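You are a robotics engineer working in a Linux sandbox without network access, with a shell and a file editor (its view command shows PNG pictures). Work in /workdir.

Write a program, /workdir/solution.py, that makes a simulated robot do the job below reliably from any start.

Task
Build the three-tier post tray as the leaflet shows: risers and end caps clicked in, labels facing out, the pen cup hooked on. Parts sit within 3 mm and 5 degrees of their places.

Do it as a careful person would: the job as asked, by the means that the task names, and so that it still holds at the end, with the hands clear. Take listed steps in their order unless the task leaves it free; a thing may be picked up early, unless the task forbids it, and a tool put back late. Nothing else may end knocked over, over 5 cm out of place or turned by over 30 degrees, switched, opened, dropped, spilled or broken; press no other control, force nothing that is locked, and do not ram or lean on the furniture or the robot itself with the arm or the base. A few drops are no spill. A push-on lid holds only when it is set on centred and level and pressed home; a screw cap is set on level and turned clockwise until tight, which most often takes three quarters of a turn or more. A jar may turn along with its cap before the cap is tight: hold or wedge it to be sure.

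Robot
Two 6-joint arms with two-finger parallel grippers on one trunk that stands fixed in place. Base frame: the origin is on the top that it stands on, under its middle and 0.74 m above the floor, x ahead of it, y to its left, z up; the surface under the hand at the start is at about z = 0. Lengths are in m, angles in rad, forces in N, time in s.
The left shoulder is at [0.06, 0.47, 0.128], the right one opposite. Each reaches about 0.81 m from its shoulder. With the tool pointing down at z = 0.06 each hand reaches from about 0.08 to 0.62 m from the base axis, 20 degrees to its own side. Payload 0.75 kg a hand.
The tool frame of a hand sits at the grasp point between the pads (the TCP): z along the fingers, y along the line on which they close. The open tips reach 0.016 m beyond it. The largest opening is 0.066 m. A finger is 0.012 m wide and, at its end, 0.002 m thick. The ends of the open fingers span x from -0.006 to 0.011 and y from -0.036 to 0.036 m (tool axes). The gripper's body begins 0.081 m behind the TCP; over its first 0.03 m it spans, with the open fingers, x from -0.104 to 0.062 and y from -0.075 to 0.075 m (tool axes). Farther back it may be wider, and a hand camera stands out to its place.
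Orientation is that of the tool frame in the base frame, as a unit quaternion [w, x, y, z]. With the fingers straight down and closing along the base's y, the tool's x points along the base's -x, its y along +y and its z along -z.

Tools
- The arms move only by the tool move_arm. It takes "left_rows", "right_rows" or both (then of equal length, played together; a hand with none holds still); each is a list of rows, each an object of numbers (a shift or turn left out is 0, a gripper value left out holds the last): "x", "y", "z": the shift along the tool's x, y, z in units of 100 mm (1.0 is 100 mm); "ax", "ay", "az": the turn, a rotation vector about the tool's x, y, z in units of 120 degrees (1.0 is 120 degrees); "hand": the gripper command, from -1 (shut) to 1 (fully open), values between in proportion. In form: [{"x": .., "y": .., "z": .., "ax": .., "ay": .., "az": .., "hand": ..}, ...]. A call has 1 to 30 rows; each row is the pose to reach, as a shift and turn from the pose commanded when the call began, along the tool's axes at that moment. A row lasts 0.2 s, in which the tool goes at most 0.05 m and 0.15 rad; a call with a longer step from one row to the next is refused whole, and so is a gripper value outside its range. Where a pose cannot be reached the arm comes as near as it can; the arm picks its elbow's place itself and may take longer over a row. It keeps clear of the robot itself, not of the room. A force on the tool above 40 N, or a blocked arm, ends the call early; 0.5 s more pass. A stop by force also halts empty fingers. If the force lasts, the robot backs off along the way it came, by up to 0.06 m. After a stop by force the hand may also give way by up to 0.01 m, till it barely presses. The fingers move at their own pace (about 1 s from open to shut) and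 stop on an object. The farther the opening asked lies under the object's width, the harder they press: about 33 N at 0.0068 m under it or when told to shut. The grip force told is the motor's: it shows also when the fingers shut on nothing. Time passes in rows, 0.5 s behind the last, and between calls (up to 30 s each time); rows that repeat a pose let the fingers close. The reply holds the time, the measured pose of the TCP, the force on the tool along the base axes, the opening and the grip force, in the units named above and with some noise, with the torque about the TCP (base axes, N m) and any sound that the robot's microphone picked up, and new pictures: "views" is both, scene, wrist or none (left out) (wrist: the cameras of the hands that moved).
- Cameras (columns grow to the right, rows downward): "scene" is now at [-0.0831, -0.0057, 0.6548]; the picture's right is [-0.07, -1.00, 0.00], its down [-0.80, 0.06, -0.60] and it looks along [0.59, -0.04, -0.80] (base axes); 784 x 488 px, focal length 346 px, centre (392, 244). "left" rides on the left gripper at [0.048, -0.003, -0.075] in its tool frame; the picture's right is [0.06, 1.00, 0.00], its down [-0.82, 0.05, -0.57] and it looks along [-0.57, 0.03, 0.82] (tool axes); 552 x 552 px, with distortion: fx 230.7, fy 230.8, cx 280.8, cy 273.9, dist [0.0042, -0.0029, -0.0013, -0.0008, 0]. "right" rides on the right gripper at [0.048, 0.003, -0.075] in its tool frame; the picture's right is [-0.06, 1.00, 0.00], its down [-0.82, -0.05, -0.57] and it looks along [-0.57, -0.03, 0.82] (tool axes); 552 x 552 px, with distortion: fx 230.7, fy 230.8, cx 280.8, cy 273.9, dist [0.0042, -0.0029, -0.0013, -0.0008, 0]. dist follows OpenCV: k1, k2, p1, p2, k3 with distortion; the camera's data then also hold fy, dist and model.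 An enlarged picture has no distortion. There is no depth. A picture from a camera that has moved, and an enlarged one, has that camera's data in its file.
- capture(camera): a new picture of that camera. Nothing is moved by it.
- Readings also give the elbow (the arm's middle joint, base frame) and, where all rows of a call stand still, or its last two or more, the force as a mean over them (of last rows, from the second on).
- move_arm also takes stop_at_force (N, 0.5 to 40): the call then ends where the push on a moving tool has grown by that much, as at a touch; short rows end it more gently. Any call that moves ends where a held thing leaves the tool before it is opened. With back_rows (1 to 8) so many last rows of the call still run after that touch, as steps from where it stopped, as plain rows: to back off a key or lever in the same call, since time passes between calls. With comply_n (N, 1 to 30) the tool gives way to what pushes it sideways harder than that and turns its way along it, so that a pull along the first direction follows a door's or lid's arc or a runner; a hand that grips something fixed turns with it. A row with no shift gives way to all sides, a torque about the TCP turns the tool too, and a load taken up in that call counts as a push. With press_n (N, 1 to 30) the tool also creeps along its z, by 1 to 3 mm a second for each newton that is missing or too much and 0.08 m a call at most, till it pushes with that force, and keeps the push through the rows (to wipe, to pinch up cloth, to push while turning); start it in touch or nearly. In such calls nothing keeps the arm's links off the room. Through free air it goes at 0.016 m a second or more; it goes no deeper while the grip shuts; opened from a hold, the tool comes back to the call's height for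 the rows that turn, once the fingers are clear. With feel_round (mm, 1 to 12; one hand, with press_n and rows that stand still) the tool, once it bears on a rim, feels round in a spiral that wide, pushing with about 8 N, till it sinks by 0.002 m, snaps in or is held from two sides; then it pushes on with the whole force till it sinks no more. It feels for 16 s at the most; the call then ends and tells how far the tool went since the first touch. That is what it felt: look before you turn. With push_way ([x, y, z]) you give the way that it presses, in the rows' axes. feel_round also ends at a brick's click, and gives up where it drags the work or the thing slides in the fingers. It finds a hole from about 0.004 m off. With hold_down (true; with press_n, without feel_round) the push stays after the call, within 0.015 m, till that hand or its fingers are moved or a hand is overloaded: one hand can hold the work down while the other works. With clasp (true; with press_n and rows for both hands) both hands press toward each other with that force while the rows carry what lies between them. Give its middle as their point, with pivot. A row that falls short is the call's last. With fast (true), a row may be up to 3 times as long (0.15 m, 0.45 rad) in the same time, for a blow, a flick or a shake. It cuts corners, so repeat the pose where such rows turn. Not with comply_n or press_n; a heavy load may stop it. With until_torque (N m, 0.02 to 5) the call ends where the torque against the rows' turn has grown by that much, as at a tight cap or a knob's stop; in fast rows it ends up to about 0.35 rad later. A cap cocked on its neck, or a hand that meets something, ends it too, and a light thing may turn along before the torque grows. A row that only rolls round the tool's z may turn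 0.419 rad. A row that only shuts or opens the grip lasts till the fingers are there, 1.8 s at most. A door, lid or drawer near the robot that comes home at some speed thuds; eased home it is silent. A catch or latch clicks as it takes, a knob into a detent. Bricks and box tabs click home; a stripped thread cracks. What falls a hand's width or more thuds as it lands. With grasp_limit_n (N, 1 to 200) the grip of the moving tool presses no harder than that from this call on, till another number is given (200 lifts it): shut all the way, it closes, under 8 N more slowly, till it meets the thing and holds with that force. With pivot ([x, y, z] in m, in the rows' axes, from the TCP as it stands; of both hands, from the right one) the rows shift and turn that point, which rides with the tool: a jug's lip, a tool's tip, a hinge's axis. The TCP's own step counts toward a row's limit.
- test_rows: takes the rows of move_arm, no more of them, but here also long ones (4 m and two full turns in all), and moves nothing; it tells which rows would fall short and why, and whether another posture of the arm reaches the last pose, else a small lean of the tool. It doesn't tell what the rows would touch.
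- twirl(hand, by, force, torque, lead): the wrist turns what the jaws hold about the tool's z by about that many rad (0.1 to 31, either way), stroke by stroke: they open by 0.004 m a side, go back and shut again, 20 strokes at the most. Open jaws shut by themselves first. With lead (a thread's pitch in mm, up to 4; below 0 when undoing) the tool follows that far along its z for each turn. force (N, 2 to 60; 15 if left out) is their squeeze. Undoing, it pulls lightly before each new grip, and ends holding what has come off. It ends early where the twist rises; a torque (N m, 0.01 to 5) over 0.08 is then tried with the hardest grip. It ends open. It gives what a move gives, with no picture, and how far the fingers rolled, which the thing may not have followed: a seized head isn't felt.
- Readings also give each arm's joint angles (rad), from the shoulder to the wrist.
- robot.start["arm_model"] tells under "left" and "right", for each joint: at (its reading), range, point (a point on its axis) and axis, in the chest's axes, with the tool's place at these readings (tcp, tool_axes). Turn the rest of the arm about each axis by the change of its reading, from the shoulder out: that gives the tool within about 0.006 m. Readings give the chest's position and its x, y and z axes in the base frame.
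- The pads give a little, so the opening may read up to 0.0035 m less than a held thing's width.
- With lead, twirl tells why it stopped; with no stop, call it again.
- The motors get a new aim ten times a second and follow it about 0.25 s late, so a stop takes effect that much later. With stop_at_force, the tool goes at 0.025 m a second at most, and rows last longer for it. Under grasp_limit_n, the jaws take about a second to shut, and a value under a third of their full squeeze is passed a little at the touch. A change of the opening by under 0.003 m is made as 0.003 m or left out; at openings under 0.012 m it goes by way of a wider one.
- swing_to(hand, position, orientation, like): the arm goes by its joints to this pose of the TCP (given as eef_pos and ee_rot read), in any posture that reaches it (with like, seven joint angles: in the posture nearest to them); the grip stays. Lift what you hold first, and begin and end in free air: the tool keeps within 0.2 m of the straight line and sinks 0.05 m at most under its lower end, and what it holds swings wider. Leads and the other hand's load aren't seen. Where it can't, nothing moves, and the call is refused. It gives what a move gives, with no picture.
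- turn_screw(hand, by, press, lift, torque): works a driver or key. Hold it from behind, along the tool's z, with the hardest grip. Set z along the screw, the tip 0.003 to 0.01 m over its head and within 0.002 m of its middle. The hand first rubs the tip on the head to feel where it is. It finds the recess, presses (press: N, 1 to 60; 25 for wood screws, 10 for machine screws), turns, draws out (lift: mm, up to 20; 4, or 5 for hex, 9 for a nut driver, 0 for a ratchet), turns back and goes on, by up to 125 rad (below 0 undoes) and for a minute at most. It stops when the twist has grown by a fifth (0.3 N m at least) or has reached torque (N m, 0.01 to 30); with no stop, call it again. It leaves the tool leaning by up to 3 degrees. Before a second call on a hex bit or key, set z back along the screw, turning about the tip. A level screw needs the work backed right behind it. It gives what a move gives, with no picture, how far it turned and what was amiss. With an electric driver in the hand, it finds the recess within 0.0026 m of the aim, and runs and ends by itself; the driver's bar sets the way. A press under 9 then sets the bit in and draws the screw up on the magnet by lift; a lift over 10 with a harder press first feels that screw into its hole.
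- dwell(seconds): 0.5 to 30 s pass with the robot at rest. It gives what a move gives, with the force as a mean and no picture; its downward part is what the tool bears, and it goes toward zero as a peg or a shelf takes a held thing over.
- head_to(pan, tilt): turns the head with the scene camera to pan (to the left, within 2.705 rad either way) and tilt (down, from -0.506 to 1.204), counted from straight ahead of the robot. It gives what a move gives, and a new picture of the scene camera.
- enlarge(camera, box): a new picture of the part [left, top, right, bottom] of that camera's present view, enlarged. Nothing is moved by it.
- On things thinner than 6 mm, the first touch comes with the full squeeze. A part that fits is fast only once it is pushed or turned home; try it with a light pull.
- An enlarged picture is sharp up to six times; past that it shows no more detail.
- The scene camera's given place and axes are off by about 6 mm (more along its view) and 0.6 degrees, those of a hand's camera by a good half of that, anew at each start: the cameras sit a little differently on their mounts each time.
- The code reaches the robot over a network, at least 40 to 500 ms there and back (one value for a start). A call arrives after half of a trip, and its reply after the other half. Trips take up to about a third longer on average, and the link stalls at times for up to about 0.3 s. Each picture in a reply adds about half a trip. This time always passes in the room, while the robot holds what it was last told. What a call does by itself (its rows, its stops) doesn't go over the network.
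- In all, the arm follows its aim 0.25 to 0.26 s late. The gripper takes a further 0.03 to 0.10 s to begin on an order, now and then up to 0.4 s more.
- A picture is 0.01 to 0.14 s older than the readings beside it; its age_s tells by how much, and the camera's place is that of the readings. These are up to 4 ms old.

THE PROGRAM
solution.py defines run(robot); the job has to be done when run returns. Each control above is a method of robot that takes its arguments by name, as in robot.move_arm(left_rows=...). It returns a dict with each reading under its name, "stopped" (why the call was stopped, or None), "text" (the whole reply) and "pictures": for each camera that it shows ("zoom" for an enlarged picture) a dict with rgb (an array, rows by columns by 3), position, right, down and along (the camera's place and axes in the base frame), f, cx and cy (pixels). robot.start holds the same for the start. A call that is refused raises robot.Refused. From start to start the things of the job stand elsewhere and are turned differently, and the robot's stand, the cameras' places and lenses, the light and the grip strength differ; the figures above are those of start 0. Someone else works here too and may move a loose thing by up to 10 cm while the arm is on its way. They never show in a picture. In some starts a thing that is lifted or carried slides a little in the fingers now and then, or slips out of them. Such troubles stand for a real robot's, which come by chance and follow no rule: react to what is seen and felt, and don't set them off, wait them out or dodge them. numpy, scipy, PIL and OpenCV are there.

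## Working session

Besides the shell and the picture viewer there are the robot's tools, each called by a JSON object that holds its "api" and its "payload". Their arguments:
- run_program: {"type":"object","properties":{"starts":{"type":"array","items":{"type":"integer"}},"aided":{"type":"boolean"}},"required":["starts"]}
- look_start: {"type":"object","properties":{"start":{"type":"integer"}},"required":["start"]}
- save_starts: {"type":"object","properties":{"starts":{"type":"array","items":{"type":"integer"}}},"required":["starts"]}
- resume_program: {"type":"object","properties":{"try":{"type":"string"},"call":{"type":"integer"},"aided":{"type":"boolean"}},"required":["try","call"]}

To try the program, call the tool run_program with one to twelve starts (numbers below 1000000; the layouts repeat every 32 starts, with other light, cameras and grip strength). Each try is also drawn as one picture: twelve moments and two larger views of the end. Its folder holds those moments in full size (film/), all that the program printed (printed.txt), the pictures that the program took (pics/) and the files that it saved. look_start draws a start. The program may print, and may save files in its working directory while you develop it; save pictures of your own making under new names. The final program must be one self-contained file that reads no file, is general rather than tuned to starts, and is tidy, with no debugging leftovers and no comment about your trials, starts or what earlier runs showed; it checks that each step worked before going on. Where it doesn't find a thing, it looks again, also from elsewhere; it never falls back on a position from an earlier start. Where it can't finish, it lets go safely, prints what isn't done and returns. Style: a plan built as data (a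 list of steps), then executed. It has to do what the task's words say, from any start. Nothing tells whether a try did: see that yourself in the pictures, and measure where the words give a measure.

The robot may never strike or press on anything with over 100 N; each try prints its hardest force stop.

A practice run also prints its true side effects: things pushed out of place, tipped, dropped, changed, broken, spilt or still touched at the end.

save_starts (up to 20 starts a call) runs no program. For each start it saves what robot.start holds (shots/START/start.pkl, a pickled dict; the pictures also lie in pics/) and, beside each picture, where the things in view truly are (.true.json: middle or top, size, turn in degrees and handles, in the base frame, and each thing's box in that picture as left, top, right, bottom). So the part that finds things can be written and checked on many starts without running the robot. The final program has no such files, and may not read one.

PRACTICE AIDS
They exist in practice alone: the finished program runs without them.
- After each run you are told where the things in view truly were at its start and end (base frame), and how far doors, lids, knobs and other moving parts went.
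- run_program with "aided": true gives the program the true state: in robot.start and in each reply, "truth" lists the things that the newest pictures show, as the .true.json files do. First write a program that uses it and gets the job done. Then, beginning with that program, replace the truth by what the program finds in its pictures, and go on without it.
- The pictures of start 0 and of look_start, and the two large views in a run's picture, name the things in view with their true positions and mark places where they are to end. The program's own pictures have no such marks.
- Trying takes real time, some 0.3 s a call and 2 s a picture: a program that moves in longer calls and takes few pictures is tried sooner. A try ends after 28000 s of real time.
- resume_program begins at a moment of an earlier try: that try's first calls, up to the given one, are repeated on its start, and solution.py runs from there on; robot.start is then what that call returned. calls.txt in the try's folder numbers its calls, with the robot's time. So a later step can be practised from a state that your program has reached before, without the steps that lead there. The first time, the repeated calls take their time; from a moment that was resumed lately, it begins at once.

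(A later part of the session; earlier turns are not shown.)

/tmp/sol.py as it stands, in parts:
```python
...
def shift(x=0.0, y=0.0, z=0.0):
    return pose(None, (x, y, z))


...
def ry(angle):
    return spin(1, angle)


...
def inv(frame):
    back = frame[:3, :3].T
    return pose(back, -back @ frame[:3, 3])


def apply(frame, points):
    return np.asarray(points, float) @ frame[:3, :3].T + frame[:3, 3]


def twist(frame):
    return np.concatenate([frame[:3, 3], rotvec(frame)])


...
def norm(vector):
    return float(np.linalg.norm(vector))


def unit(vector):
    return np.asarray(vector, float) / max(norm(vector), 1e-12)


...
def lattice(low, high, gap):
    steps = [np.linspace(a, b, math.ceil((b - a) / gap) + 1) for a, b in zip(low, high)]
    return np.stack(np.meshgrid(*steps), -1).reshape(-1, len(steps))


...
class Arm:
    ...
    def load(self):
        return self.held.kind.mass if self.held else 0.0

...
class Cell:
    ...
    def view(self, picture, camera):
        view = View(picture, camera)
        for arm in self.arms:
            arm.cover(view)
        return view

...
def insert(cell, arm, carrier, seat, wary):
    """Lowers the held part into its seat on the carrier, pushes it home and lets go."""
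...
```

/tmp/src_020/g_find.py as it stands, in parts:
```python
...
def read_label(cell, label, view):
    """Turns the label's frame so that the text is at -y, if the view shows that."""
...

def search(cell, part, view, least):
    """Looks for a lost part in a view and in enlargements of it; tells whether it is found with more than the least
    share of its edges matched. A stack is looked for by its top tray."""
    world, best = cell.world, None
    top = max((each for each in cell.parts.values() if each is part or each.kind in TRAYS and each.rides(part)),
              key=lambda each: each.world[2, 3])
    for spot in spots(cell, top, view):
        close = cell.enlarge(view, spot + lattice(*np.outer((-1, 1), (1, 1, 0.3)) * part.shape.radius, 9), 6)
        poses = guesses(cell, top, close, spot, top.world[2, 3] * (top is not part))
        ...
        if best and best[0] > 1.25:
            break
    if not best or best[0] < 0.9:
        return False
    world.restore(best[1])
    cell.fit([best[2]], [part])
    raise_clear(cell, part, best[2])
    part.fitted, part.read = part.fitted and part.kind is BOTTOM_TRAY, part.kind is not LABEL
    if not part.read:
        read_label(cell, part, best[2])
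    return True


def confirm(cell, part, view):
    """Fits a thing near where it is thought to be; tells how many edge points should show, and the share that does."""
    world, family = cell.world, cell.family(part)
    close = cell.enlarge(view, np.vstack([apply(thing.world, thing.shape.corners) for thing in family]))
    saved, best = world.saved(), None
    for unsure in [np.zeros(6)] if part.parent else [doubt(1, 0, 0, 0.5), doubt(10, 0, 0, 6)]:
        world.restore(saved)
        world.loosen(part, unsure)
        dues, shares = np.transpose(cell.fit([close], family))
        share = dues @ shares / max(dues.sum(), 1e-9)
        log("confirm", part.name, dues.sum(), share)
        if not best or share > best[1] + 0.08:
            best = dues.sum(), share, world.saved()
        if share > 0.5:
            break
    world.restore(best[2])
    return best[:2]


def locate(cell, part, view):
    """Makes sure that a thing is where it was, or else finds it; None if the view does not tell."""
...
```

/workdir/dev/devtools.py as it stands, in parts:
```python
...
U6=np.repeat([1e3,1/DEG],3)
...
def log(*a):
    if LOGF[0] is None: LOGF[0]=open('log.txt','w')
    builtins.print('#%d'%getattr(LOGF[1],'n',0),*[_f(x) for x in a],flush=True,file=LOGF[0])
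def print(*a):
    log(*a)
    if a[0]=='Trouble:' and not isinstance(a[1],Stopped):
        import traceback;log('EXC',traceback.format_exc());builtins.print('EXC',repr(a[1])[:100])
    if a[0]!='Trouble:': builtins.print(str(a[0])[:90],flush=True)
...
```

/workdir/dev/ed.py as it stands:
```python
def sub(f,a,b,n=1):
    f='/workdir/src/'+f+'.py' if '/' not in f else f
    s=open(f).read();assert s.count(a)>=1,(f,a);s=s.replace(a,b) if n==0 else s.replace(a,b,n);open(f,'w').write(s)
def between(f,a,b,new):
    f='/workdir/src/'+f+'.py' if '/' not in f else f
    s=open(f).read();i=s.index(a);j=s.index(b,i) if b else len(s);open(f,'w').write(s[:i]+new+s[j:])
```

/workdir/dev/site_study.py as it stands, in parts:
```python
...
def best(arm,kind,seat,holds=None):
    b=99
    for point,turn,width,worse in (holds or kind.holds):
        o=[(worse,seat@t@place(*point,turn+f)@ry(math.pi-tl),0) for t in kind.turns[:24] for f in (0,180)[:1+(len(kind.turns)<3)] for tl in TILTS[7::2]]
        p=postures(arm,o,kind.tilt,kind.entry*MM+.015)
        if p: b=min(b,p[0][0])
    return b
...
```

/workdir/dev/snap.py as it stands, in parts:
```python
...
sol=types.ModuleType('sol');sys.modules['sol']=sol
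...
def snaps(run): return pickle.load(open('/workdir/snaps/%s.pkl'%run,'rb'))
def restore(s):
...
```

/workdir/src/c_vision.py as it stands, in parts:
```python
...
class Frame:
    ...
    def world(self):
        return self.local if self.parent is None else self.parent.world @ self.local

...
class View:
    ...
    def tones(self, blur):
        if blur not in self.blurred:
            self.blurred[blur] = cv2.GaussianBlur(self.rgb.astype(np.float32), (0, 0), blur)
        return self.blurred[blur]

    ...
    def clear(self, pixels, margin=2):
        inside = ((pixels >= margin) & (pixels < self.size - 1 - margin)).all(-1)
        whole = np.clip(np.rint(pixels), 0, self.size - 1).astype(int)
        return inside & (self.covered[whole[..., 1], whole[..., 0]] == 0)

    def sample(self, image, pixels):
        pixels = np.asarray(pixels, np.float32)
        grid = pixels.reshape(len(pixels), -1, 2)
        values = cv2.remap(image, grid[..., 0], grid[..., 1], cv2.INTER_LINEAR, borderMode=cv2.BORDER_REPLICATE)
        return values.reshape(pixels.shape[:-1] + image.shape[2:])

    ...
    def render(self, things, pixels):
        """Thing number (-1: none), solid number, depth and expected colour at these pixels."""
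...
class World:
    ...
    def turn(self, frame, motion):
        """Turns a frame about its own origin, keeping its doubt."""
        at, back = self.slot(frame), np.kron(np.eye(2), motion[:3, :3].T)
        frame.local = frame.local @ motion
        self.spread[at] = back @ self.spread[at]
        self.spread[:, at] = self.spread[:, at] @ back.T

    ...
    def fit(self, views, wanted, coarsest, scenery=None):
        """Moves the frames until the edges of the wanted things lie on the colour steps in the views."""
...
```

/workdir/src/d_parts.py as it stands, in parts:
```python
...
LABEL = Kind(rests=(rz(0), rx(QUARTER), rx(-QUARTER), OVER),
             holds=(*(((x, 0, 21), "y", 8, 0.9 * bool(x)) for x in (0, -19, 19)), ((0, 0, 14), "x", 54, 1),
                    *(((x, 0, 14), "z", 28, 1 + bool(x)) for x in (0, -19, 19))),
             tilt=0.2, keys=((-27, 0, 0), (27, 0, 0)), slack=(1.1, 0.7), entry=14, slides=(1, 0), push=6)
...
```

```bash
cd /workdir && grep -n "yellow" runs/020_start19/log.txt | head -24 | cut -c1-170; sed -n 403,432p runs/020_start19/log.txt | cut -c1-170; python3 - <<'E'
import json
d=json.load(open('/workdir/shots/19/pics/000_scene.true.json')) if __import__('os').path.exists('/workdir/shots/19/pics/000_scene.true.json') else None
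if d:
    for t in (d if isinstance(d,list) else d.get('things',d)):
        if 'label' in str(t)[:80]: print(t)
E
cat dev/raw.py dev/crop.py
```

```text
46:#15    guess yellow label [219.9 -464.6 4.0] 180 90 cover 0.95 due 118 share 0.81 merit 1.87
47:#15    guess yellow label [219.9 -464.6 4.0] 0 90 cover 0.95 due 118 share 0.81 merit 1.87
48:#15    guess yellow label [219.9 -436.6 4.0] 0 90 cover 0.95 due 153 share 0.63 merit 1.69
49:#15    guess yellow label [219.9 -436.6 4.0] 180 90 cover 0.95 due 153 share 0.63 merit 1.69
50:#15    guess yellow label [216.3 -443.1 28.0] 10 180 cover 0.83 due 171 share 0.14 merit 1.00
51:#15    guess yellow label [216.3 -443.1 28.0] -170 180 cover 0.83 due 171 share 0.14 merit 1.00
52:#15    guess yellow label [216.3 -443.1 0.0] 10 0 cover 0.83 due 110 share 0.35 merit 1.22
53:#15    guess yellow label [216.3 -443.1 0.0] -170 0 cover 0.83 due 110 share 0.35 merit 1.22
55:#15 found yellow label True [219.5 -462.7 6.2 4.3 -124.8 -125.7]
403:#445 == lay yellow label right [16.5 17.3 14.0 89.8 6.4 6.4] 16.2453 [107.0 -252.1 4.0 29.6 -110.4 -110.4]
413:#464 confirm yellow label 104.884 0.824
414:#464 found yellow label True [109.3 -248.7 6.7 29.7 -109.4 -111.3]
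415:#464 == lay yellow label right [0.0 12.5 23.9 96.5 96.5 -46.6] 10.1159 [114.7 -135.0 0.0 -0.0 -0.0 -90.0]
425:#487 confirm yellow label 103.814 0.5335
426:#487 found yellow label True [116.1 -134.3 0.5 -0.5 -0.1 -89.9]
427:#487 == fit yellow label right [0.4 -0.0 25.0 -179.8 0.0 9.0] 0.028 1.0542
485:#543 Trouble: the yellow label does not go in
537:#590 Trouble: the yellow label does not go in
589:#633 Trouble: the yellow label does not go in
641:#676 Trouble: the yellow label does not go in
693:#722 Trouble: the yellow label does not go in
697:#735 confirm yellow label 104.1289 0.5862
698:#735 found yellow label True [99.0 -196.5 0.2 0.0 -0.3 -105.1]
699:#735 == fit yellow label right [2.4 -0.0 28.6 -178.0 0.0 26.9] 0.028 1.8633
#445 == lay yellow label right [16.5 17.3 14.0 89.8 6.4 6.4] 16.2453 [107.0 -252.1 4.0 29.6 -110.4 -110.4]
#447   look 61.1292 0.642 0.642 [-2.9 0.0 38.3 0.2 -0.1 0.0]
#449   look 74.6274 0.5739 0.5739 [-2.0 -0.6 18.7 0.0 -0.1 0.0]
#451   look 81.9153 0.5994 0.5994 [-0.3 -1.2 1.3 0.1 -0.1 0.1]
#452   grip 0.027 27.0
#454   held 0.3 [[62.62, 0.58]] [0.8 -0.3 1.4 -0.3 -3.1 0.4]
#454   held 5 [[55.86, 0.6]] [0.4 -0.3 4.3 -0.2 -6.3 0.5]
#456   held 0.3 [[58.16, 0.63]] [1.0 -0.3 1.5 -0.4 -3.3 0.6]
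#456   held 5 [[56.14, 0.7]] [-0.6 -0.3 0.4 -0.4 -0.5 0.7]
#461   laid [65.34, 0.57] [108.5 -249.8 6.8 29.6 -109.7 -110.9]
#464 confirm yellow label 104.884 0.824
#464 found yellow label True [109.3 -248.7 6.7 29.7 -109.4 -111.3]
#464 == lay yellow label right [0.0 12.5 23.9 96.5 96.5 -46.6] 10.1159 [114.7 -135.0 0.0 -0.0 -0.0 -90.0]
#466   look 53.0 0.4784 0.4784 [-25.4 0.3 24.1 0.2 -0.8 0.3]
#470   look 83.8 0.5815 0.5815 [-12.0 0.7 12.5 0.3 0.2 -0.3]
#473   look 90.1133 0.572 0.572 [0.4 -0.4 -0.1 -0.1 0.3 0.2]
#474   grip 0.0533 27.0
#476   held 0.3 [[73.18, 0.74]] [0.3 -0.0 -0.3 -0.1 0.8 0.1]
#476   held 5 [[61.0, 0.68]] [-1.5 -0.1 0.9 -0.1 6.4 0.1]
#478   held 0.3 [[74.02, 0.73]] [0.1 -0.0 0.9 -0.1 0.5 0.1]
#478   held 5 [[49.2, 0.91]] [0.5 -0.0 0.7 -0.1 -1.3 0.1]
#484   laid [83.82, 0.82] [115.0 -133.9 0.5 -1.0 0.5 -89.7]
#487 confirm yellow label 103.814 0.5335
#487 found yellow label True [116.1 -134.3 0.5 -0.5 -0.1 -89.9]
#487 == fit yellow label right [0.4 -0.0 25.0 -179.8 0.0 9.0] 0.028 1.0542
#489   look 55.8173 0.5672 0.5672 [1.6 4.5 32.7 -0.3 -0.2 0.5]
#491   look 53.6525 0.4872 0.4872 [2.5 -1.0 17.7 0.0 -0.2 -0.1]
#493   look 74.7126 0.4496 0.4496 [0.6 0.7 -1.2 -0.1 -0.2 -0.1]
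#494   grip 0.0075 26.8
#496   held 0.3 [[50.2, 0.5]] [0.6 0.1 -2.1 0.1 0.5 0.1]
{'name': 'green label', 'centre': [0.196, -0.131, 0.014], 'size': [0.054, 0.008, 0.028], 'yaw': -96.0, 'tilt': 0, 'foot_top_z': [0.0, 0.028], 'box': [431, 350, 464, 362]}
{'name': 'yellow label', 'centre': [0.221, -0.453, 0.004], 'size': [0.054, 0.008, 0.028], 'yaw': 4.0, 'tilt': 90, 'foot_top_z': [0.0, 0.008], 'box': [601, 321, 632, 351]}
{'name': 'red label', 'centre': [0.194, -0.277, 0.014], 'size': [0.054, 0.008, 0.028], 'yaw': 71.0, 'tilt': 0, 'foot_top_z': [0.0, 0.028], 'box': [512, 343, 547, 362]}
"""raw.py cols tile run:call:x0,y0,x1,y1 ... -> /tmp/m.png (gamma lifted)"""
import sys;sys.path.insert(0,'/workdir/dev')
from replay import *
from PIL import ImageDraw
cols,tile=int(sys.argv[1]),int(sys.argv[2]);C={};ims=[]
for a in sys.argv[3:]:
    p=a.split(':')
    if len(p)==3: run=p.pop(0)
    if run not in C: C[run]=pictures('/workdir/runs/'+run)
    f=list(C[run][int(p[0])-1][2]['pictures'].values())[0]['file'];im=Image.open(f).convert('RGB')
    if p[1]: im=im.crop(tuple(map(int,p[1].split(','))))
    im=im.resize((tile,tile*im.size[1]//im.size[0]),Image.BICUBIC);im=Image.fromarray((255*(np.array(im)/255.)**.6).astype('u1'));ImageDraw.Draw(im).text((3,3),p[0],fill=(255,0,0));ims.append(im)
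h=max(i.size[1] for i in ims);W=Image.new('RGB',(cols*tile,-(-len(ims)//cols)*h))
for i,im in enumerate(ims): W.paste(im,(i%cols*tile,i//cols*h))
W.save('/tmp/m.png')
"""crop.py x0 y0 x1 y1 cols tile run:call[_k] ... -> /tmp/m.png"""
import sys,glob
from PIL import Image,ImageDraw
box=tuple(map(int,sys.argv[1:5]));cols,tile=int(sys.argv[5]),int(sys.argv[6]);fs=[];run=None
for a in sys.argv[7:]:
    if ':' in a: run,a=a.split(':')
    n,k=(a.split('_')+['0'])[:2];n=int(n)
    c=sorted(f for f in glob.glob(f'/workdir/runs/{run}/ov*_{k}.jpg') if int(f.split('/ov')[1][:4])<=n)[-1];fs.append(c)
h=tile*(box[3]-box[1])//(box[2]-box[0])
W=Image.new('RGB',(cols*tile,-(-len(fs)//cols)*h))
for i,f in enumerate(fs):
    im=Image.open(f).crop(box).resize((tile,h),Image.BICUBIC);ImageDraw.Draw(im).text((3,h-12),f.split('start')[1],fill=(255,255,0));W.paste(im,(i%cols*tile,i//cols*h))
W.save('/tmp/m.png')
```

```bash
cd /workdir && python3 dev/raw.py 3 500 020_start19:15:240,130,540,360 447:150,100,400,300 466:150,100,400,300 473:150,100,400,300 484:150,100,400,300 489:150,100,400,300
```

```text
(no output)
```

View /tmp/m.png

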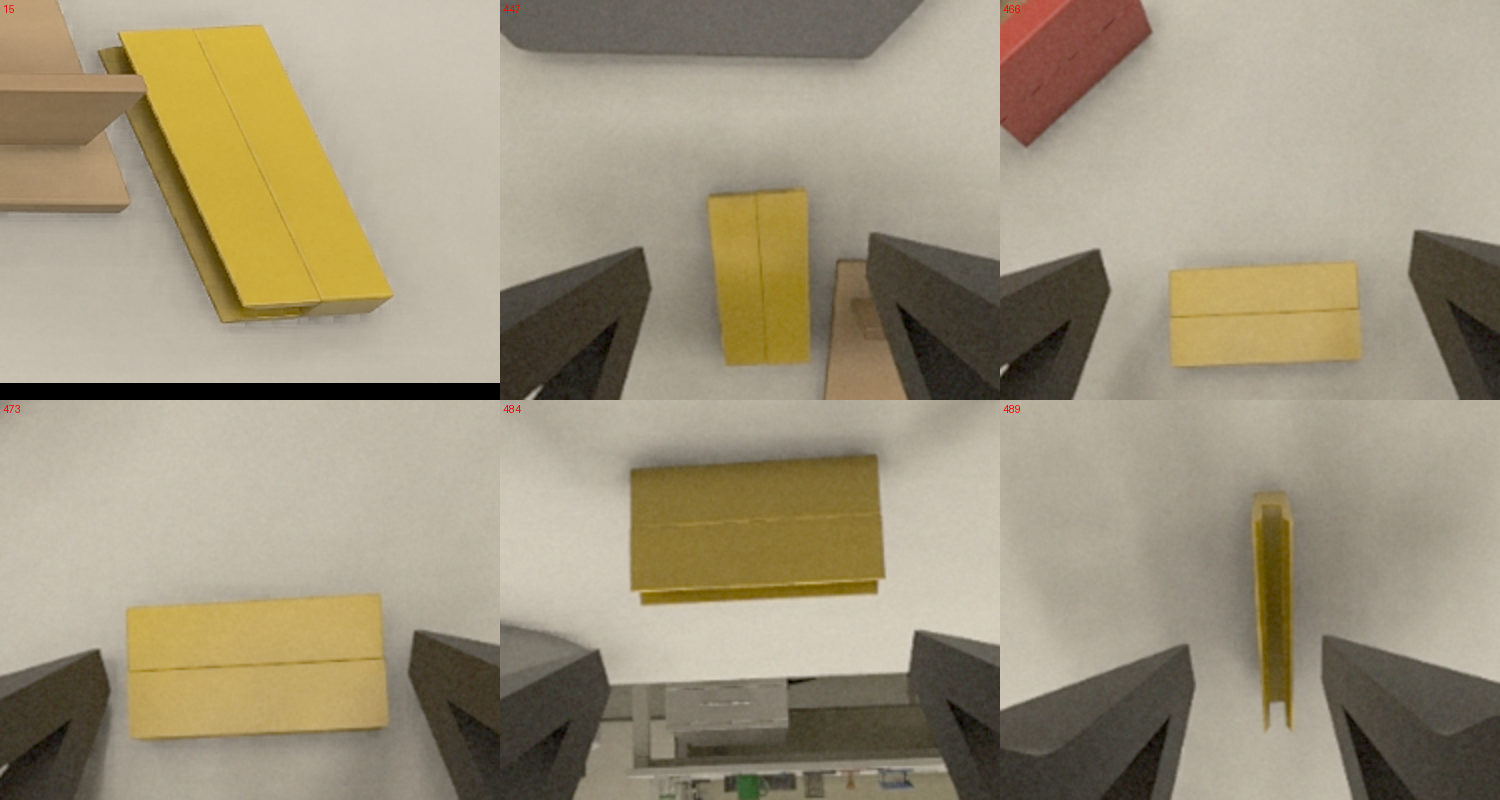

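```bash
cd /workdir && cat /tmp/r13.txt; for d in runs/*; do n=$(ls $d/pics 2>/dev/null | wc -l); [ $n -gt 3 ] && echo -n "$(basename $d):$n "; done; echo; cat dev/bench.py | head -50; df -h /workdir | tail -1; ls snaps
```

```text
019_start14:726 019_start33:676 019_start35:644 019_start44:1108 020_start13:2848 020_start16:824 020_start18:734 020_start19:1224 020_start22:734 020_start24:778 020_start44:706 020_start9:750 
"""bench.py tag [callers] : refits snapshots with the current source; stores shares and poses of the focus against the camera"""
from snap import *
import time
tag=sys.argv[1];want=sys.argv[2] if len(sys.argv)>2 else 'tray'
out={}
t0=time.time()
for f in sorted(glob.glob('/workdir/snaps/01*.pkl')):
    run=os.path.basename(f)[:-4];seen=set()
    for k,s in enumerate(snaps(run)):
        if not s['focus']: continue
        name=s['names'][s['focus'][0]]
        if want=='tray':
            if s['caller']!='observe' or 'tray' not in name: continue
            key=(name,s['n'])
            first=min(x['n'] for x in S) if 0 else None
            if sum(1 for q in seen if q[0]==name and q!=key)>=2 and key not in seen: continue
            seen.add(key)
        elif k%int(want) or s['caller'] not in('observe','look','watch'): continue
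        c,views,focus=restore(s)
        t=time.process_time();r=c.fit(views,focus);t=time.process_time()-t
        arm=next((a for a in c.arms if a.held),None)
        out[run,k]=dict(n=s['n'],name=name,caller=s['caller'],r=r,old=s['result'],t=t,rel=[inv(views[0].camera.world)@x.world for x in focus],
                        held=arm and twist(arm.held.local@arm.grasp.tool)*U6,names=[x.name for x in focus])
pickle.dump(out,open('/tmp/bench_%s.pkl'%tag,'wb'))
print(len(out),'fits',time.time()-t0)
/dev/vda        252G  5.2G   77G   7% /
019_start35.pkl
019_start44.pkl
020_start19.pkl
```

```bash
cd /workdir && export OMP_NUM_THREADS=1; pgrep -f replay.py; (python3 dev/replay.py runs/019_start14 > /tmp/r14.txt 2>&1; python3 dev/replay.py runs/020_start18 >> /tmp/r14.txt 2>&1 ) & python3 dev/replay.py runs/020_start24; python3 dev/replay.py runs/020_start44; wait; cat /tmp/r14.txt /tmp/r13.txt
```

```text
3167
runs/020_start24 874 412 217 s
Still running in the background as job /tmp/bash_jobs.1000/0f7115f4be1c (pid 3426).
```

```bash
cd /workdir && sleep 200; cat /tmp/bash_jobs.1000/0f7115f4be1c/stdout; cat /tmp/r14.txt /tmp/r13.txt; pgrep -af replay.py; ls snaps
```

```text
3167
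runs/020_start24 874 412 217 s
runs/020_start44 805 377 563 s
runs/019_start14 809 410 218 s
runs/020_start18 878 387 172 s
runs/020_start13 1150 529 308 s
runs/019_start14 809 410 218 s
runs/020_start18 878 387 172 s
runs/020_start13 1150 529 308 s
019_start14.pkl
019_start35.pkl
019_start44.pkl
020_start13.pkl
020_start18.pkl
020_start19.pkl
020_start24.pkl
020_start44.pkl
```

```bash
cd /workdir/dev && cat > t33.py <<'E'
from snap import *
import collections
def narrow(view,label):
    way=unit(apply(inv(label.world),view.camera.world[:3,3])-label.shape.middle)
    side=np.sign(way[2]);z=0.014+0.014*side
    pts=lattice((-0.02,-0.0031,z),(0.02,0.0031,z),0.0005)
    pixels,away=view.pixels(apply(label.world,pts))
    eye=apply(inv(label.world),view.camera.world[:3,3]);w=unit(eye-(0,0,z))
    px=w[2]*side*0.008*view.f/away.mean()
    if view.clear(pixels).mean()<0.6 or px<3: return None
    g=view.sample(view.tones(0.5),pixels).sum(1)+20
    ny=len(np.unique(pts[:,1]));p=np.median(g.reshape(ny,-1),axis=1)
    return side,px,p.max()/p.min()
for run in ('019_start14','019_start35','020_start13','020_start18','020_start19','020_start24','020_start44'):
    out=collections.defaultdict(list);last=None
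    for s in snaps(run):
        if not s['focus'] or 'label' not in s['names'][s['focus'][0]] or s['caller'] not in('confirm','look','search','read'): continue
        if last==s['n']: continue
        last=s['n']
        c,views,focus=restore(s)
        for f,l in zip(c.world.frames,s['after']): f.local=l
        if focus[0].parent and focus[0].parent.name.endswith('tray'): continue
        r=narrow(views[0],focus[0])
        out[focus[0].name].append('%d%s:%s'%(s['n'],s['caller'][0],'-' if r is None else '%s/%dpx/%.2f'%('top' if r[0]>0 else 'SLOT',r[1],r[2])))
    for k,v in out.items(): print(run[-2:],k[:3],' '.join(v))
E
python3 t33.py
```

```text
14 gre 28s:top/25px/1.05 187l:top/14px/1.05 189l:top/16px/1.08 191l:top/18px/1.09
14 yel 29s:top/15px/1.20 374l:- 376l:- 378l:- 389l:- 392c:top/8px/1.17 394l:SLOT/4px/1.17 396l:SLOT/5px/1.13 398l:SLOT/6px/1.10 409l:SLOT/4px/1.12 412c:top/4px/1.07 414l:- 416l:- 418l:- 429l:top/8px/1.14 432c:top/23px/1.01 434l:top/15px/1.02 436l:top/16px/1.03 438l:top/18px/1.03
14 red 30s:top/23px/1.01 492l:top/14px/1.03 494l:top/16px/1.03 496l:top/17px/1.06
35 gre 28s:top/19px/1.02 193l:top/11px/1.05 195l:top/10px/1.03 201l:top/9px/1.16 213c:top/16px/1.02 215l:top/10px/1.10 217l:top/9px/1.11 223l:top/9px/1.08
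35 yel 29s:top/22px/1.02 406l:top/13px/1.06 408l:top/14px/1.07 410l:top/14px/1.09
35 red 30s:top/17px/1.10 465l:top/9px/1.02 467l:top/8px/1.03 469l:top/6px/1.03
13 gre 14s:top/18px/1.14 201l:top/14px/1.03 203l:top/16px/1.05 205l:top/18px/1.05
13 yel 15s:top/22px/1.01 379l:top/15px/1.03 381l:top/15px/1.01 383l:top/16px/1.05
13 red 16s:top/23px/1.02 472l:top/14px/1.08 474l:top/16px/1.05 476l:top/17px/1.08
18 gre 14s:top/23px/1.02 238l:top/13px/1.05 240l:top/14px/1.05 242l:top/14px/1.04
18 yel 15s:top/14px/1.02 462l:top/12px/1.04 466l:top/13px/1.06 468l:top/12px/1.05
18 red 16s:top/24px/1.03 529l:top/13px/1.04 531l:top/15px/1.11 533l:top/15px/1.05
19 gre 14s:top/24px/1.04 222l:top/15px/1.07 224l:top/15px/1.06 226l:top/17px/1.13
19 yel 15s:top/14px/2.42 447l:- 449l:- 451l:- 461l:- 464c:top/10px/1.24 466l:- 470l:- 473l:- 484l:top/7px/1.78 487c:top/22px/1.95 489l:top/14px/1.63 491l:top/16px/1.34 493l:top/17px/1.57 732l:top/15px/1.98 735c:top/22px/2.12 737l:top/13px/1.38 740l:top/13px/1.18 742l:top/13px/1.22
19 red 16s:top/23px/1.06
24 gre 14s:top/21px/1.01 223l:top/13px/1.08 225l:top/15px/1.08 228l:top/16px/1.08
24 yel 15s:top/25px/1.01 49l:top/14px/1.03 51l:top/16px/1.08 54l:top/17px/1.06 64l:top/15px/1.03 67c:top/22px/1.01 413l:top/14px/1.02 415l:top/15px/1.03 417l:top/17px/1.05
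24 red 16s:top/12px/1.18 472l:- 474l:- 476l:- 486l:- 489c:top/8px/1.34 491l:- 493l:- 495l:- 505l:top/6px/1.30 508c:top/11px/1.10 510l:top/14px/1.05 512l:top/15px/1.06 514l:top/14px/1.04
44 gre 14s:top/27px/1.01 248r:top/7px/1.12 253l:top/13px/1.07 255l:top/13px/1.12 257l:top/12px/1.08
44 yel 15s:top/25px/1.07 468l:top/9px/1.01 470l:top/8px/1.05 472l:top/7px/1.05 482l:top/8px/1.03 485c:top/22px/1.01 487l:top/14px/1.03 489l:top/14px/1.05 491l:top/14px/1.10
44 red 16s:top/16px/1.07 551l:top/14px/1.05 555l:top/13px/1.07 558l:top/13px/1.04
```

```bash
cd /workdir && python3 - <<'E'
import sys; sys.path.insert(0,'dev')
from ed import *
sub('src/g_find.py','''def search(cell, part, view, least):''','''def mind_slot(cell, label, view):
    """Turns the label's frame over if the view shows the slot in what should be its top, or none in its underside."""
    way, things = unit(apply(inv(label.world), view.camera.world[:3, 3]) - label.shape.middle), cell.world.things
    height = label.shape.most[2] * (way[2] > 0)
    lines = np.linspace(*(lattice((-0.02, y, height), (0.02, y, height), 0.001) for y in (-0.0031, 0.0031)), 13)
    pixels, away = view.pixels(apply(label.world, lines))
    shown = view.clear(pixels) & (view.render(things, pixels.reshape(-1, 2))[0] == things.index(label)).reshape(13, -1)
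    if abs(way[2]) > max(0.3, 11 * away.mean() / (0.008 * view.f)) and shown.all(0).mean() > 0.6:
        across = np.median(view.sample(view.tones(0.5), pixels[:, shown.all(0)]).sum(2) + 20, axis=1)
        streak = across.max() / across.min()
        log("   slot", label.name, way[2], streak)
        if streak > 1.5 if height else streak < 1.15:
            label.local = label.local @ shift(z=label.shape.most[2])
            cell.world.turn(label, ry(math.pi))


def search(cell, part, view, least):''')
sub('src/g_find.py','''    if not part.read:
        read_label(cell, part, best[2])
''','''    if not part.read:
        mind_slot(cell, part, best[2])
        read_label(cell, part, best[2])
''')
sub('src/g_find.py','''    world.restore(best[2])
    return best[:2]
''','''    world.restore(best[2])
    if part.kind is LABEL and part.parent is None and best[1] > 0.33:
        mind_slot(cell, part, close)
    return best[:2]
''')
E
cd dev; cat > t34.py <<'E'
from snap import *
import collections
for run in ('019_start14','020_start18','020_start19','020_start24','020_start44'):
    last=None
    for s in snaps(run):
        if not s['focus'] or 'label' not in s['names'][s['focus'][0]] or s['caller'] not in('confirm','search'): continue
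        if last==s['n']: continue
        last=s['n']
        c,views,focus=restore(s)
        for f,l in zip(c.world.frames,s['after']): f.local=l
        sol.log=lambda *a:print(run[-2:],s['n'],a[1][:3],'%.2f %.2f'%a[2:],end=' ')
        b=focus[0].local;m=focus[0].middle;mind_slot(c,focus[0],views[0])
        if b is not focus[0].local: print('FLIP',norm(m-focus[0].middle),end='')
        print(' | ',end='')
    print()
E
python3 t34.py
```

```text
14 28 gre 0.90 1.05  | 14 29 yel 0.57 1.19  | 14 30 red 0.84 1.01  |  |  | 14 432 yel 0.91 1.01  | 
18 14 gre 0.86 1.02  | 18 15 yel 0.71 1.02  | 18 16 red 0.93 1.03  | 
19 14 gre 0.90 1.04  | 19 15 yel 0.56 2.41 FLIP 8.673617379884035e-19 | 19 16 red 0.86 1.06  |  | 19 487 yel 0.94 1.95 FLIP 1.3877787807814457e-17 | 19 735 yel 0.92 2.11 FLIP 3.1080126089379415e-17 | 
24 14 gre 0.84 1.01  | 24 15 yel 0.92 1.01  | 24 16 red 0.53 1.18  | 24 67 yel 0.90 1.01  |  | 24 508 red 0.68 1.10  | 
44 14 gre 0.95 1.01  | 44 15 yel 0.86 1.08  | 44 16 red 0.76 1.07  | 44 485 yel 0.91 1.01  | 
```

```bash
cd /workdir/dev && cat > t35.py <<'E'
from snap import *
for run in sys.argv[1:]:
    S=[s for s in snaps(run) if s['focus'] and 'cap' in s['names'][s['focus'][0]] and s['caller'] in('observe','look')]
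    prev=None;k=0
    for s in S:
        if s['caller']=='look': k=0;continue
        k+=1
        if k>6: continue
        c,views,focus=restore(s);a=next(a for a in c.arms if a.held)
        if k==1: first=a.held.local;print('\n'+run[-2:],s['n'],'slant %.1f'%np.arctan2(-a.hand.world[2,0],-a.hand.world[2,2]),end=': ')
        a.held.local=first
        r=c.fit(views,focus);t=twist(a.held.local@inv(first))*U6
        print('%.2f(%.1f %.1f %.0f)'%(r[0][1],t[0],t[2],t[4]),end=' ' if k%2 else ' | ')
E
export OMP_NUM_THREADS=1; python3 t35.py 019_start14 020_start13 019_start35 > /tmp/a.txt & python3 t35.py 020_start18 020_start24 020_start44 > /tmp/b.txt; wait; cat /tmp/a.txt /tmp/b.txt
```

```text
14 664 slant 0.7: 0.93(-1.1 1.0 1) 0.95(-1.6 1.7 1) | 0.90(-0.8 0.7 0) 0.94(-1.6 1.7 1) | 0.86(-0.7 0.6 0) 0.94(-1.6 1.8 1) | 
14 694 slant 0.5: 0.94(-0.7 0.6 0) 0.95(-1.2 1.3 1) | 0.91(-0.5 0.5 0) 0.93(-1.1 1.2 1) | 0.88(-0.4 0.3 0) 0.91(-1.0 1.1 1) | 
14 733 slant 0.3: 0.88(-1.2 0.2 -0) 0.90(-1.7 0.9 0) | 0.58(-0.7 -0.1 -0) 0.70(-0.8 -0.1 -1) | 0.61(-0.8 -0.0 0) 0.79(-0.9 0.1 -1) | 
14 765 slant 0.6: 0.78(-1.1 0.9 -0) 0.84(-2.0 2.4 -0) | 0.74(-1.0 0.8 -0) 0.85(-2.0 2.1 0) | 0.67(-0.8 0.5 0) 0.86(-2.0 2.2 0) | 
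13 629 slant 0.6: 0.88(-2.0 1.4 2) 0.88(-2.1 1.5 2) | 0.80(-1.5 1.1 2) 0.86(-2.0 1.5 2) | 0.78(-1.4 1.0 1) 0.84(-2.0 1.5 2) | 
13 664 slant 0.5: 0.89(-1.5 1.6 1) 0.90(-1.6 1.7 1) | 0.83(-1.1 1.2 1) 0.87(-1.5 1.7 1) | 0.82(-1.1 1.2 1) 0.85(-1.5 1.7 1) | 
13 696 slant 0.4: 0.87(-1.6 0.6 1) 0.87(-1.7 0.7 1) | 0.76(-1.0 0.2 1) 0.82(-1.3 0.5 1) | 0.71(-1.0 0.2 1) 0.76(-1.4 0.6 1) | 
13 728 slant -0.2: 0.35(-0.6 -0.2 -0) 0.37(-0.6 -0.1 -0) | 0.50(-0.7 0.3 -1) 0.61(-0.8 0.5 -2) | 0.52(-0.7 0.2 -1) 0.61(-0.8 0.5 -2) | 
13 1053 slant -0.4: 0.10(-0.0 -0.0 0) 0.15(-0.0 -0.0 0) | 0.16(0.3 -0.4 -1) 0.19(3.2 -5.9 -2) | 0.17(0.1 0.1 -1) 0.18(2.3 -2.5 -9) | 
13 1124 slant -0.5: 0.26(-0.8 1.1 0) 0.27(-0.8 1.2 -0) | 
35 601 slant 0.7: 0.95(-0.4 0.7 1) 0.96(-0.8 1.1 2) | 0.95(-0.2 0.5 1) 0.97(-0.8 1.2 2) | 0.93(-0.2 0.5 0) 0.96(-0.8 1.3 1) | 
35 633 slant 0.5: 0.88(-0.1 1.6 0) 0.94(-0.9 2.8 1) | 0.84(0.0 1.2 0) 0.94(-0.9 2.8 1) | 0.81(0.1 1.1 0) 0.92(-0.8 2.7 1) | 
35 677 slant 0.2: 0.90(-0.2 0.5 -0) 0.92(-0.5 1.1 -0) | 0.64(0.0 -0.2 -0) 0.67(0.7 -0.9 -1) | 0.69(-0.1 -0.1 -0) 0.74(0.2 -0.4 -1) | 
35 705 slant 0.5: 0.89(0.4 -0.3 1) 0.90(0.5 -0.9 1) | 0.77(0.5 -0.5 0) 0.79(0.7 -1.0 1) | 0.84(0.4 -0.4 0) 0.87(0.6 -1.0 1) | 
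18 691 slant 0.6: 0.88(-1.5 1.1 1) 0.88(-1.5 1.2 2) | 0.80(-1.1 0.8 1) 0.85(-1.4 1.1 2) | 0.77(-1.1 0.8 1) 0.80(-1.4 1.1 2) | 
18 725 slant 0.5: 0.89(-2.1 1.6 4) 0.89(-2.3 1.7 4) | 0.80(-1.5 1.2 2) 0.86(-2.1 1.7 4) | 0.79(-1.4 1.2 2) 0.85(-2.1 1.7 4) | 
18 761 slant 0.4: 0.68(-1.7 1.3 1) 0.69(-1.8 1.4 1) | 0.67(-0.9 0.6 0) 0.73(-1.3 1.2 0) | 0.61(-0.8 0.6 0) 0.66(-1.3 1.2 0) | 
18 811 slant -0.2: 0.74(-0.3 2.3 0) 0.76(-0.3 2.4 0) | 0.73(-0.0 1.7 0) 0.84(-0.2 2.3 0) | 
18 832 slant -0.5: 0.83(-0.6 0.6 1) 0.83(-0.6 0.6 1) | 0.65(-0.4 0.5 1) 0.66(-0.6 0.6 1) | 0.67(-0.4 0.5 1) 0.68(-0.6 0.6 1) | 
24 674 slant 0.7: 0.86(-2.5 -0.1 2) 0.87(-2.6 -0.1 2) | 0.67(-1.8 -0.3 1) 0.85(-2.6 0.0 2) | 0.66(-1.8 -0.3 1) 0.83(-2.6 0.0 2) | 
24 726 slant 0.5: 0.84(-1.7 0.6 1) 0.84(-1.8 0.6 2) | 0.83(-1.2 0.3 1) 0.88(-1.6 0.6 1) | 0.80(-1.1 0.2 1) 0.86(-1.6 0.6 1) | 
24 784 slant 0.4: 0.82(-1.6 1.6 1) 0.83(-1.7 1.8 1) | 0.79(-0.8 0.8 0) 0.80(-1.3 1.4 0) | 0.76(-0.9 0.7 0) 0.81(-1.3 1.2 1) | 
24 818 slant 0.6: 0.79(-2.1 0.3 1) 0.80(-2.2 0.4 1) | 0.68(-1.5 -0.0 0) 0.80(-2.0 0.4 1) | 0.69(-1.3 -0.2 0) 0.81(-2.1 0.3 1) | 
44 656 slant 0.6: 0.82(-1.5 1.0 1) 0.83(-1.6 1.1 1) | 0.84(-1.1 0.8 0) 0.88(-1.4 1.1 0) | 0.80(-1.1 0.7 0) 0.86(-1.4 1.1 0) | 
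44 688 slant 0.5: 0.82(-1.7 2.1 2) 0.82(-1.8 2.2 2) | 0.83(-1.1 1.5 1) 0.89(-1.6 2.1 1) | 0.79(-1.1 1.5 1) 0.86(-1.6 2.1 1) | 
44 725 slant 0.5: 0.84(-1.4 0.9 1) 0.84(-1.5 1.0 1) | 0.75(-1.0 -0.2 0) 0.83(-1.3 0.1 0) | 0.70(-1.0 -0.1 0) 0.79(-1.4 0.3 0) | 
44 757 slant 0.5: 0.74(-0.3 -0.4 -2) 0.74(-0.3 -0.5 -2) | 0.72(-0.7 0.6 -1) 0.77(-0.8 1.1 -2) | 
44 778 slant -0.5: 0.79(-1.1 0.7 1) 0.80(-1.2 0.7 1) | 0.70(-0.9 0.5 1) 0.73(-1.1 0.7 1) | 0.69(-0.9 0.5 1) 0.73(-1.1 0.8 1) | 
```

```bash
cd /workdir && python3 - <<'E'
import re,glob,numpy as np,collections
for d in sorted(glob.glob('runs/020_*')):
    cur=None;D=collections.defaultdict(list);n=0
    for l in open(d+'/log.txt'):
        g=re.search(r'== (fit|lay) (\w+ \w+)',l)
        if g: cur=[k for k in('riser','cap','label','divider','cup','tray') if k in g.group(2)][0];n=0
        g=re.search(r'held 5 \[\[[\d.]+, ([\d.]+)\].*\[([^\]]*)\]',l)
        if g and n==0:
            n=1;v=[float(x) for x in g.group(2).split()]
            if float(g.group(1))>0.3: D[cur].append([v[0],v[2],v[4]])
    print(d[-2:],' '.join('%s %s'%(k,np.median(v,0).round(1)) for k,v in D.items() if k in('riser','cap','label')))
E
```

```text
13 riser [-1.   0.6  0.6] label [-0.5 -0.3  0.9] cap [-1.4  0.8  2.3]
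16 cap [-0.6  2.3  1.8] riser [-1.8  1.   1.6] label [-0.2 -0.4  0.7]
18 riser [-1.4  1.   1.4] label [-0.1 -0.8 -0.3] cap [-1.8  2.   1.9]
19 riser [-1.3  1.2  1.8] label [-0.5 -1.4 -0.9] cap [-2.7  2.3  3.2]
22 riser [-0.1  0.8  1.6] label [ 0.  -0.9  1.4] cap [-1.5  0.3  2.2]
24 label [-0.8 -1.   1.6] riser [-0.4  1.   1.4] cap [-1.2  1.   2.3]
44 riser [-1.6  1.6  1.3] label [ 0.  -2.3  0.6] cap [-1.   1.3  1.5]
t9 label [-0.1  0.7  1.1] riser [-1.2  0.8  1.6] cap [-2.9  0.9  2.3]
```

```bash
cd /workdir && grep -n "cup\|site\|== " runs/020_start44/log.txt | grep -v "guess\|no hand" | cut -c1-130 | head -40; grep -h -B4 "  grip" runs/020_*/log.txt runs/019_*/log.txt | grep -A4 "== .*cup" | grep "grip" | awk '{print $3}' | tr '\n' ' '; ls runs/020_start44/film | tail -3
```

```text
48:#13 found pen cup True [419.5 137.0 1.6 -0.3 1.0 -151.4]
117:#46 site [0.0 0.0 0.0] 0.0937 0.057
118:#48 == lay black tray left [0.0 78.5 22.0 0.0 180.0 0.0] 1.1124 [265.0 40.0 3.0 0.0 0.0 -25.0]
130:#72 confirm pen cup 174.2021 0.0344
131:#72 confirm pen cup 154.6121 0.1058
231:#79 confirm pen cup 305.3999 0.0
232:#79 confirm pen cup 304.5601 0.0423
258:#81 found pen cup True [426.0 72.0 0.6 -0.5 0.7 -157.2]
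260:#81 == fit riser 6 left [0.0 0.0 16.0 0.0 151.4 0.0] 0.036 0.8615
299:#122 == fit riser 5 left [-3.8 0.0 23.0 0.0 151.4 0.0] 0.036 1.1652
326:#154 == fit riser 4 left [0.0 0.0 16.0 0.0 151.4 0.0] 0.036 0.8142
365:#194 == fit riser 3 left [0.0 0.0 16.0 0.0 151.4 0.0] 0.036 0.8317
375:#212 == fit riser 3 left [0.0 0.0 16.0 0.0 157.1 0.0] 0.036 0.8634
403:#251 == fit green label right [1.2 -0.0 24.8 -178.0 0.0 26.9] 0.028 1.119
429:#286 == fit blue tray left [0.0 78.5 22.0 -0.0 -174.3 -0.0] 0.023 1.1319
456:#319 == fit riser 2 left [-2.3 0.0 19.3 0.0 145.6 0.0] 0.036 0.9486
497:#369 == fit riser 1 left [0.0 0.0 16.0 0.0 151.4 0.0] 0.036 0.7975
524:#396 == fit riser 8 left [-0.0 0.0 24.0 0.0 180.0 0.0] 0.036 2.3962
551:#424 == fit riser 7 left [-0.0 0.0 24.0 0.0 180.0 0.0] 0.036 3.0341
584:#466 == lay yellow label right [-27.4 0.0 36.4 0.0 151.4 0.0] 6.8501 [100.0 -225.0 0.0 0.0 0.0 180.0]
596:#485 == fit yellow label right [0.8 -0.0 24.9 -179.1 0.0 18.0] 0.028 1.0906
622:#516 == fit orange tray right [0.0 -78.5 22.0 -180.0 0.0 0.0] 0.023 1.4698
647:#549 == fit red label right [1.2 -0.0 24.8 -178.0 0.0 26.9] 0.028 1.4928
673:#583 == fit divider 2 right [0.0 3.1 42.4 114.7 114.7 -23.2] 0.023 1.566
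698:#614 == fit divider 1 right [-0.0 -1.6 38.7 -114.7 114.7 23.2] 0.023 1.4659
737:#646 #### step pen cup False
738:#646 == fit end cap 3 left [-9.9 0.0 20.4 0.0 145.6 0.0] 0.04 2.0774
765:#678 == fit end cap 2 left [-8.4 0.0 21.4 0.0 151.4 0.0] 0.04 1.7924
792:#715 == fit end cap 1 left [-8.4 0.0 21.4 0.0 151.4 0.0] 0.04 1.7526
819:#746 == lay end cap 4 left [-15.1 0.0 -2.8 0.0 59.7 0.0] 8.26 [364.6 362.2 10.0 89.4 -11.8 -11.8]
831:#768 == fit end cap 4 left [-15.6 0.0 13.9 0.0 117.0 0.0] 0.04 5.2525
882:#805 #### step pen cup False
883:#805 Not done: pen cup on the orange tray
0.002 0.002 0.0019 0.0018 0.051 0.051 0.002 0.0018 0.0509 0.0019 0.0018 0.051 0.0508 0.0018 0.0512 0.0507 0.0017 0.0508 09_955s.png
10_998s.png
11_1084s.png
```

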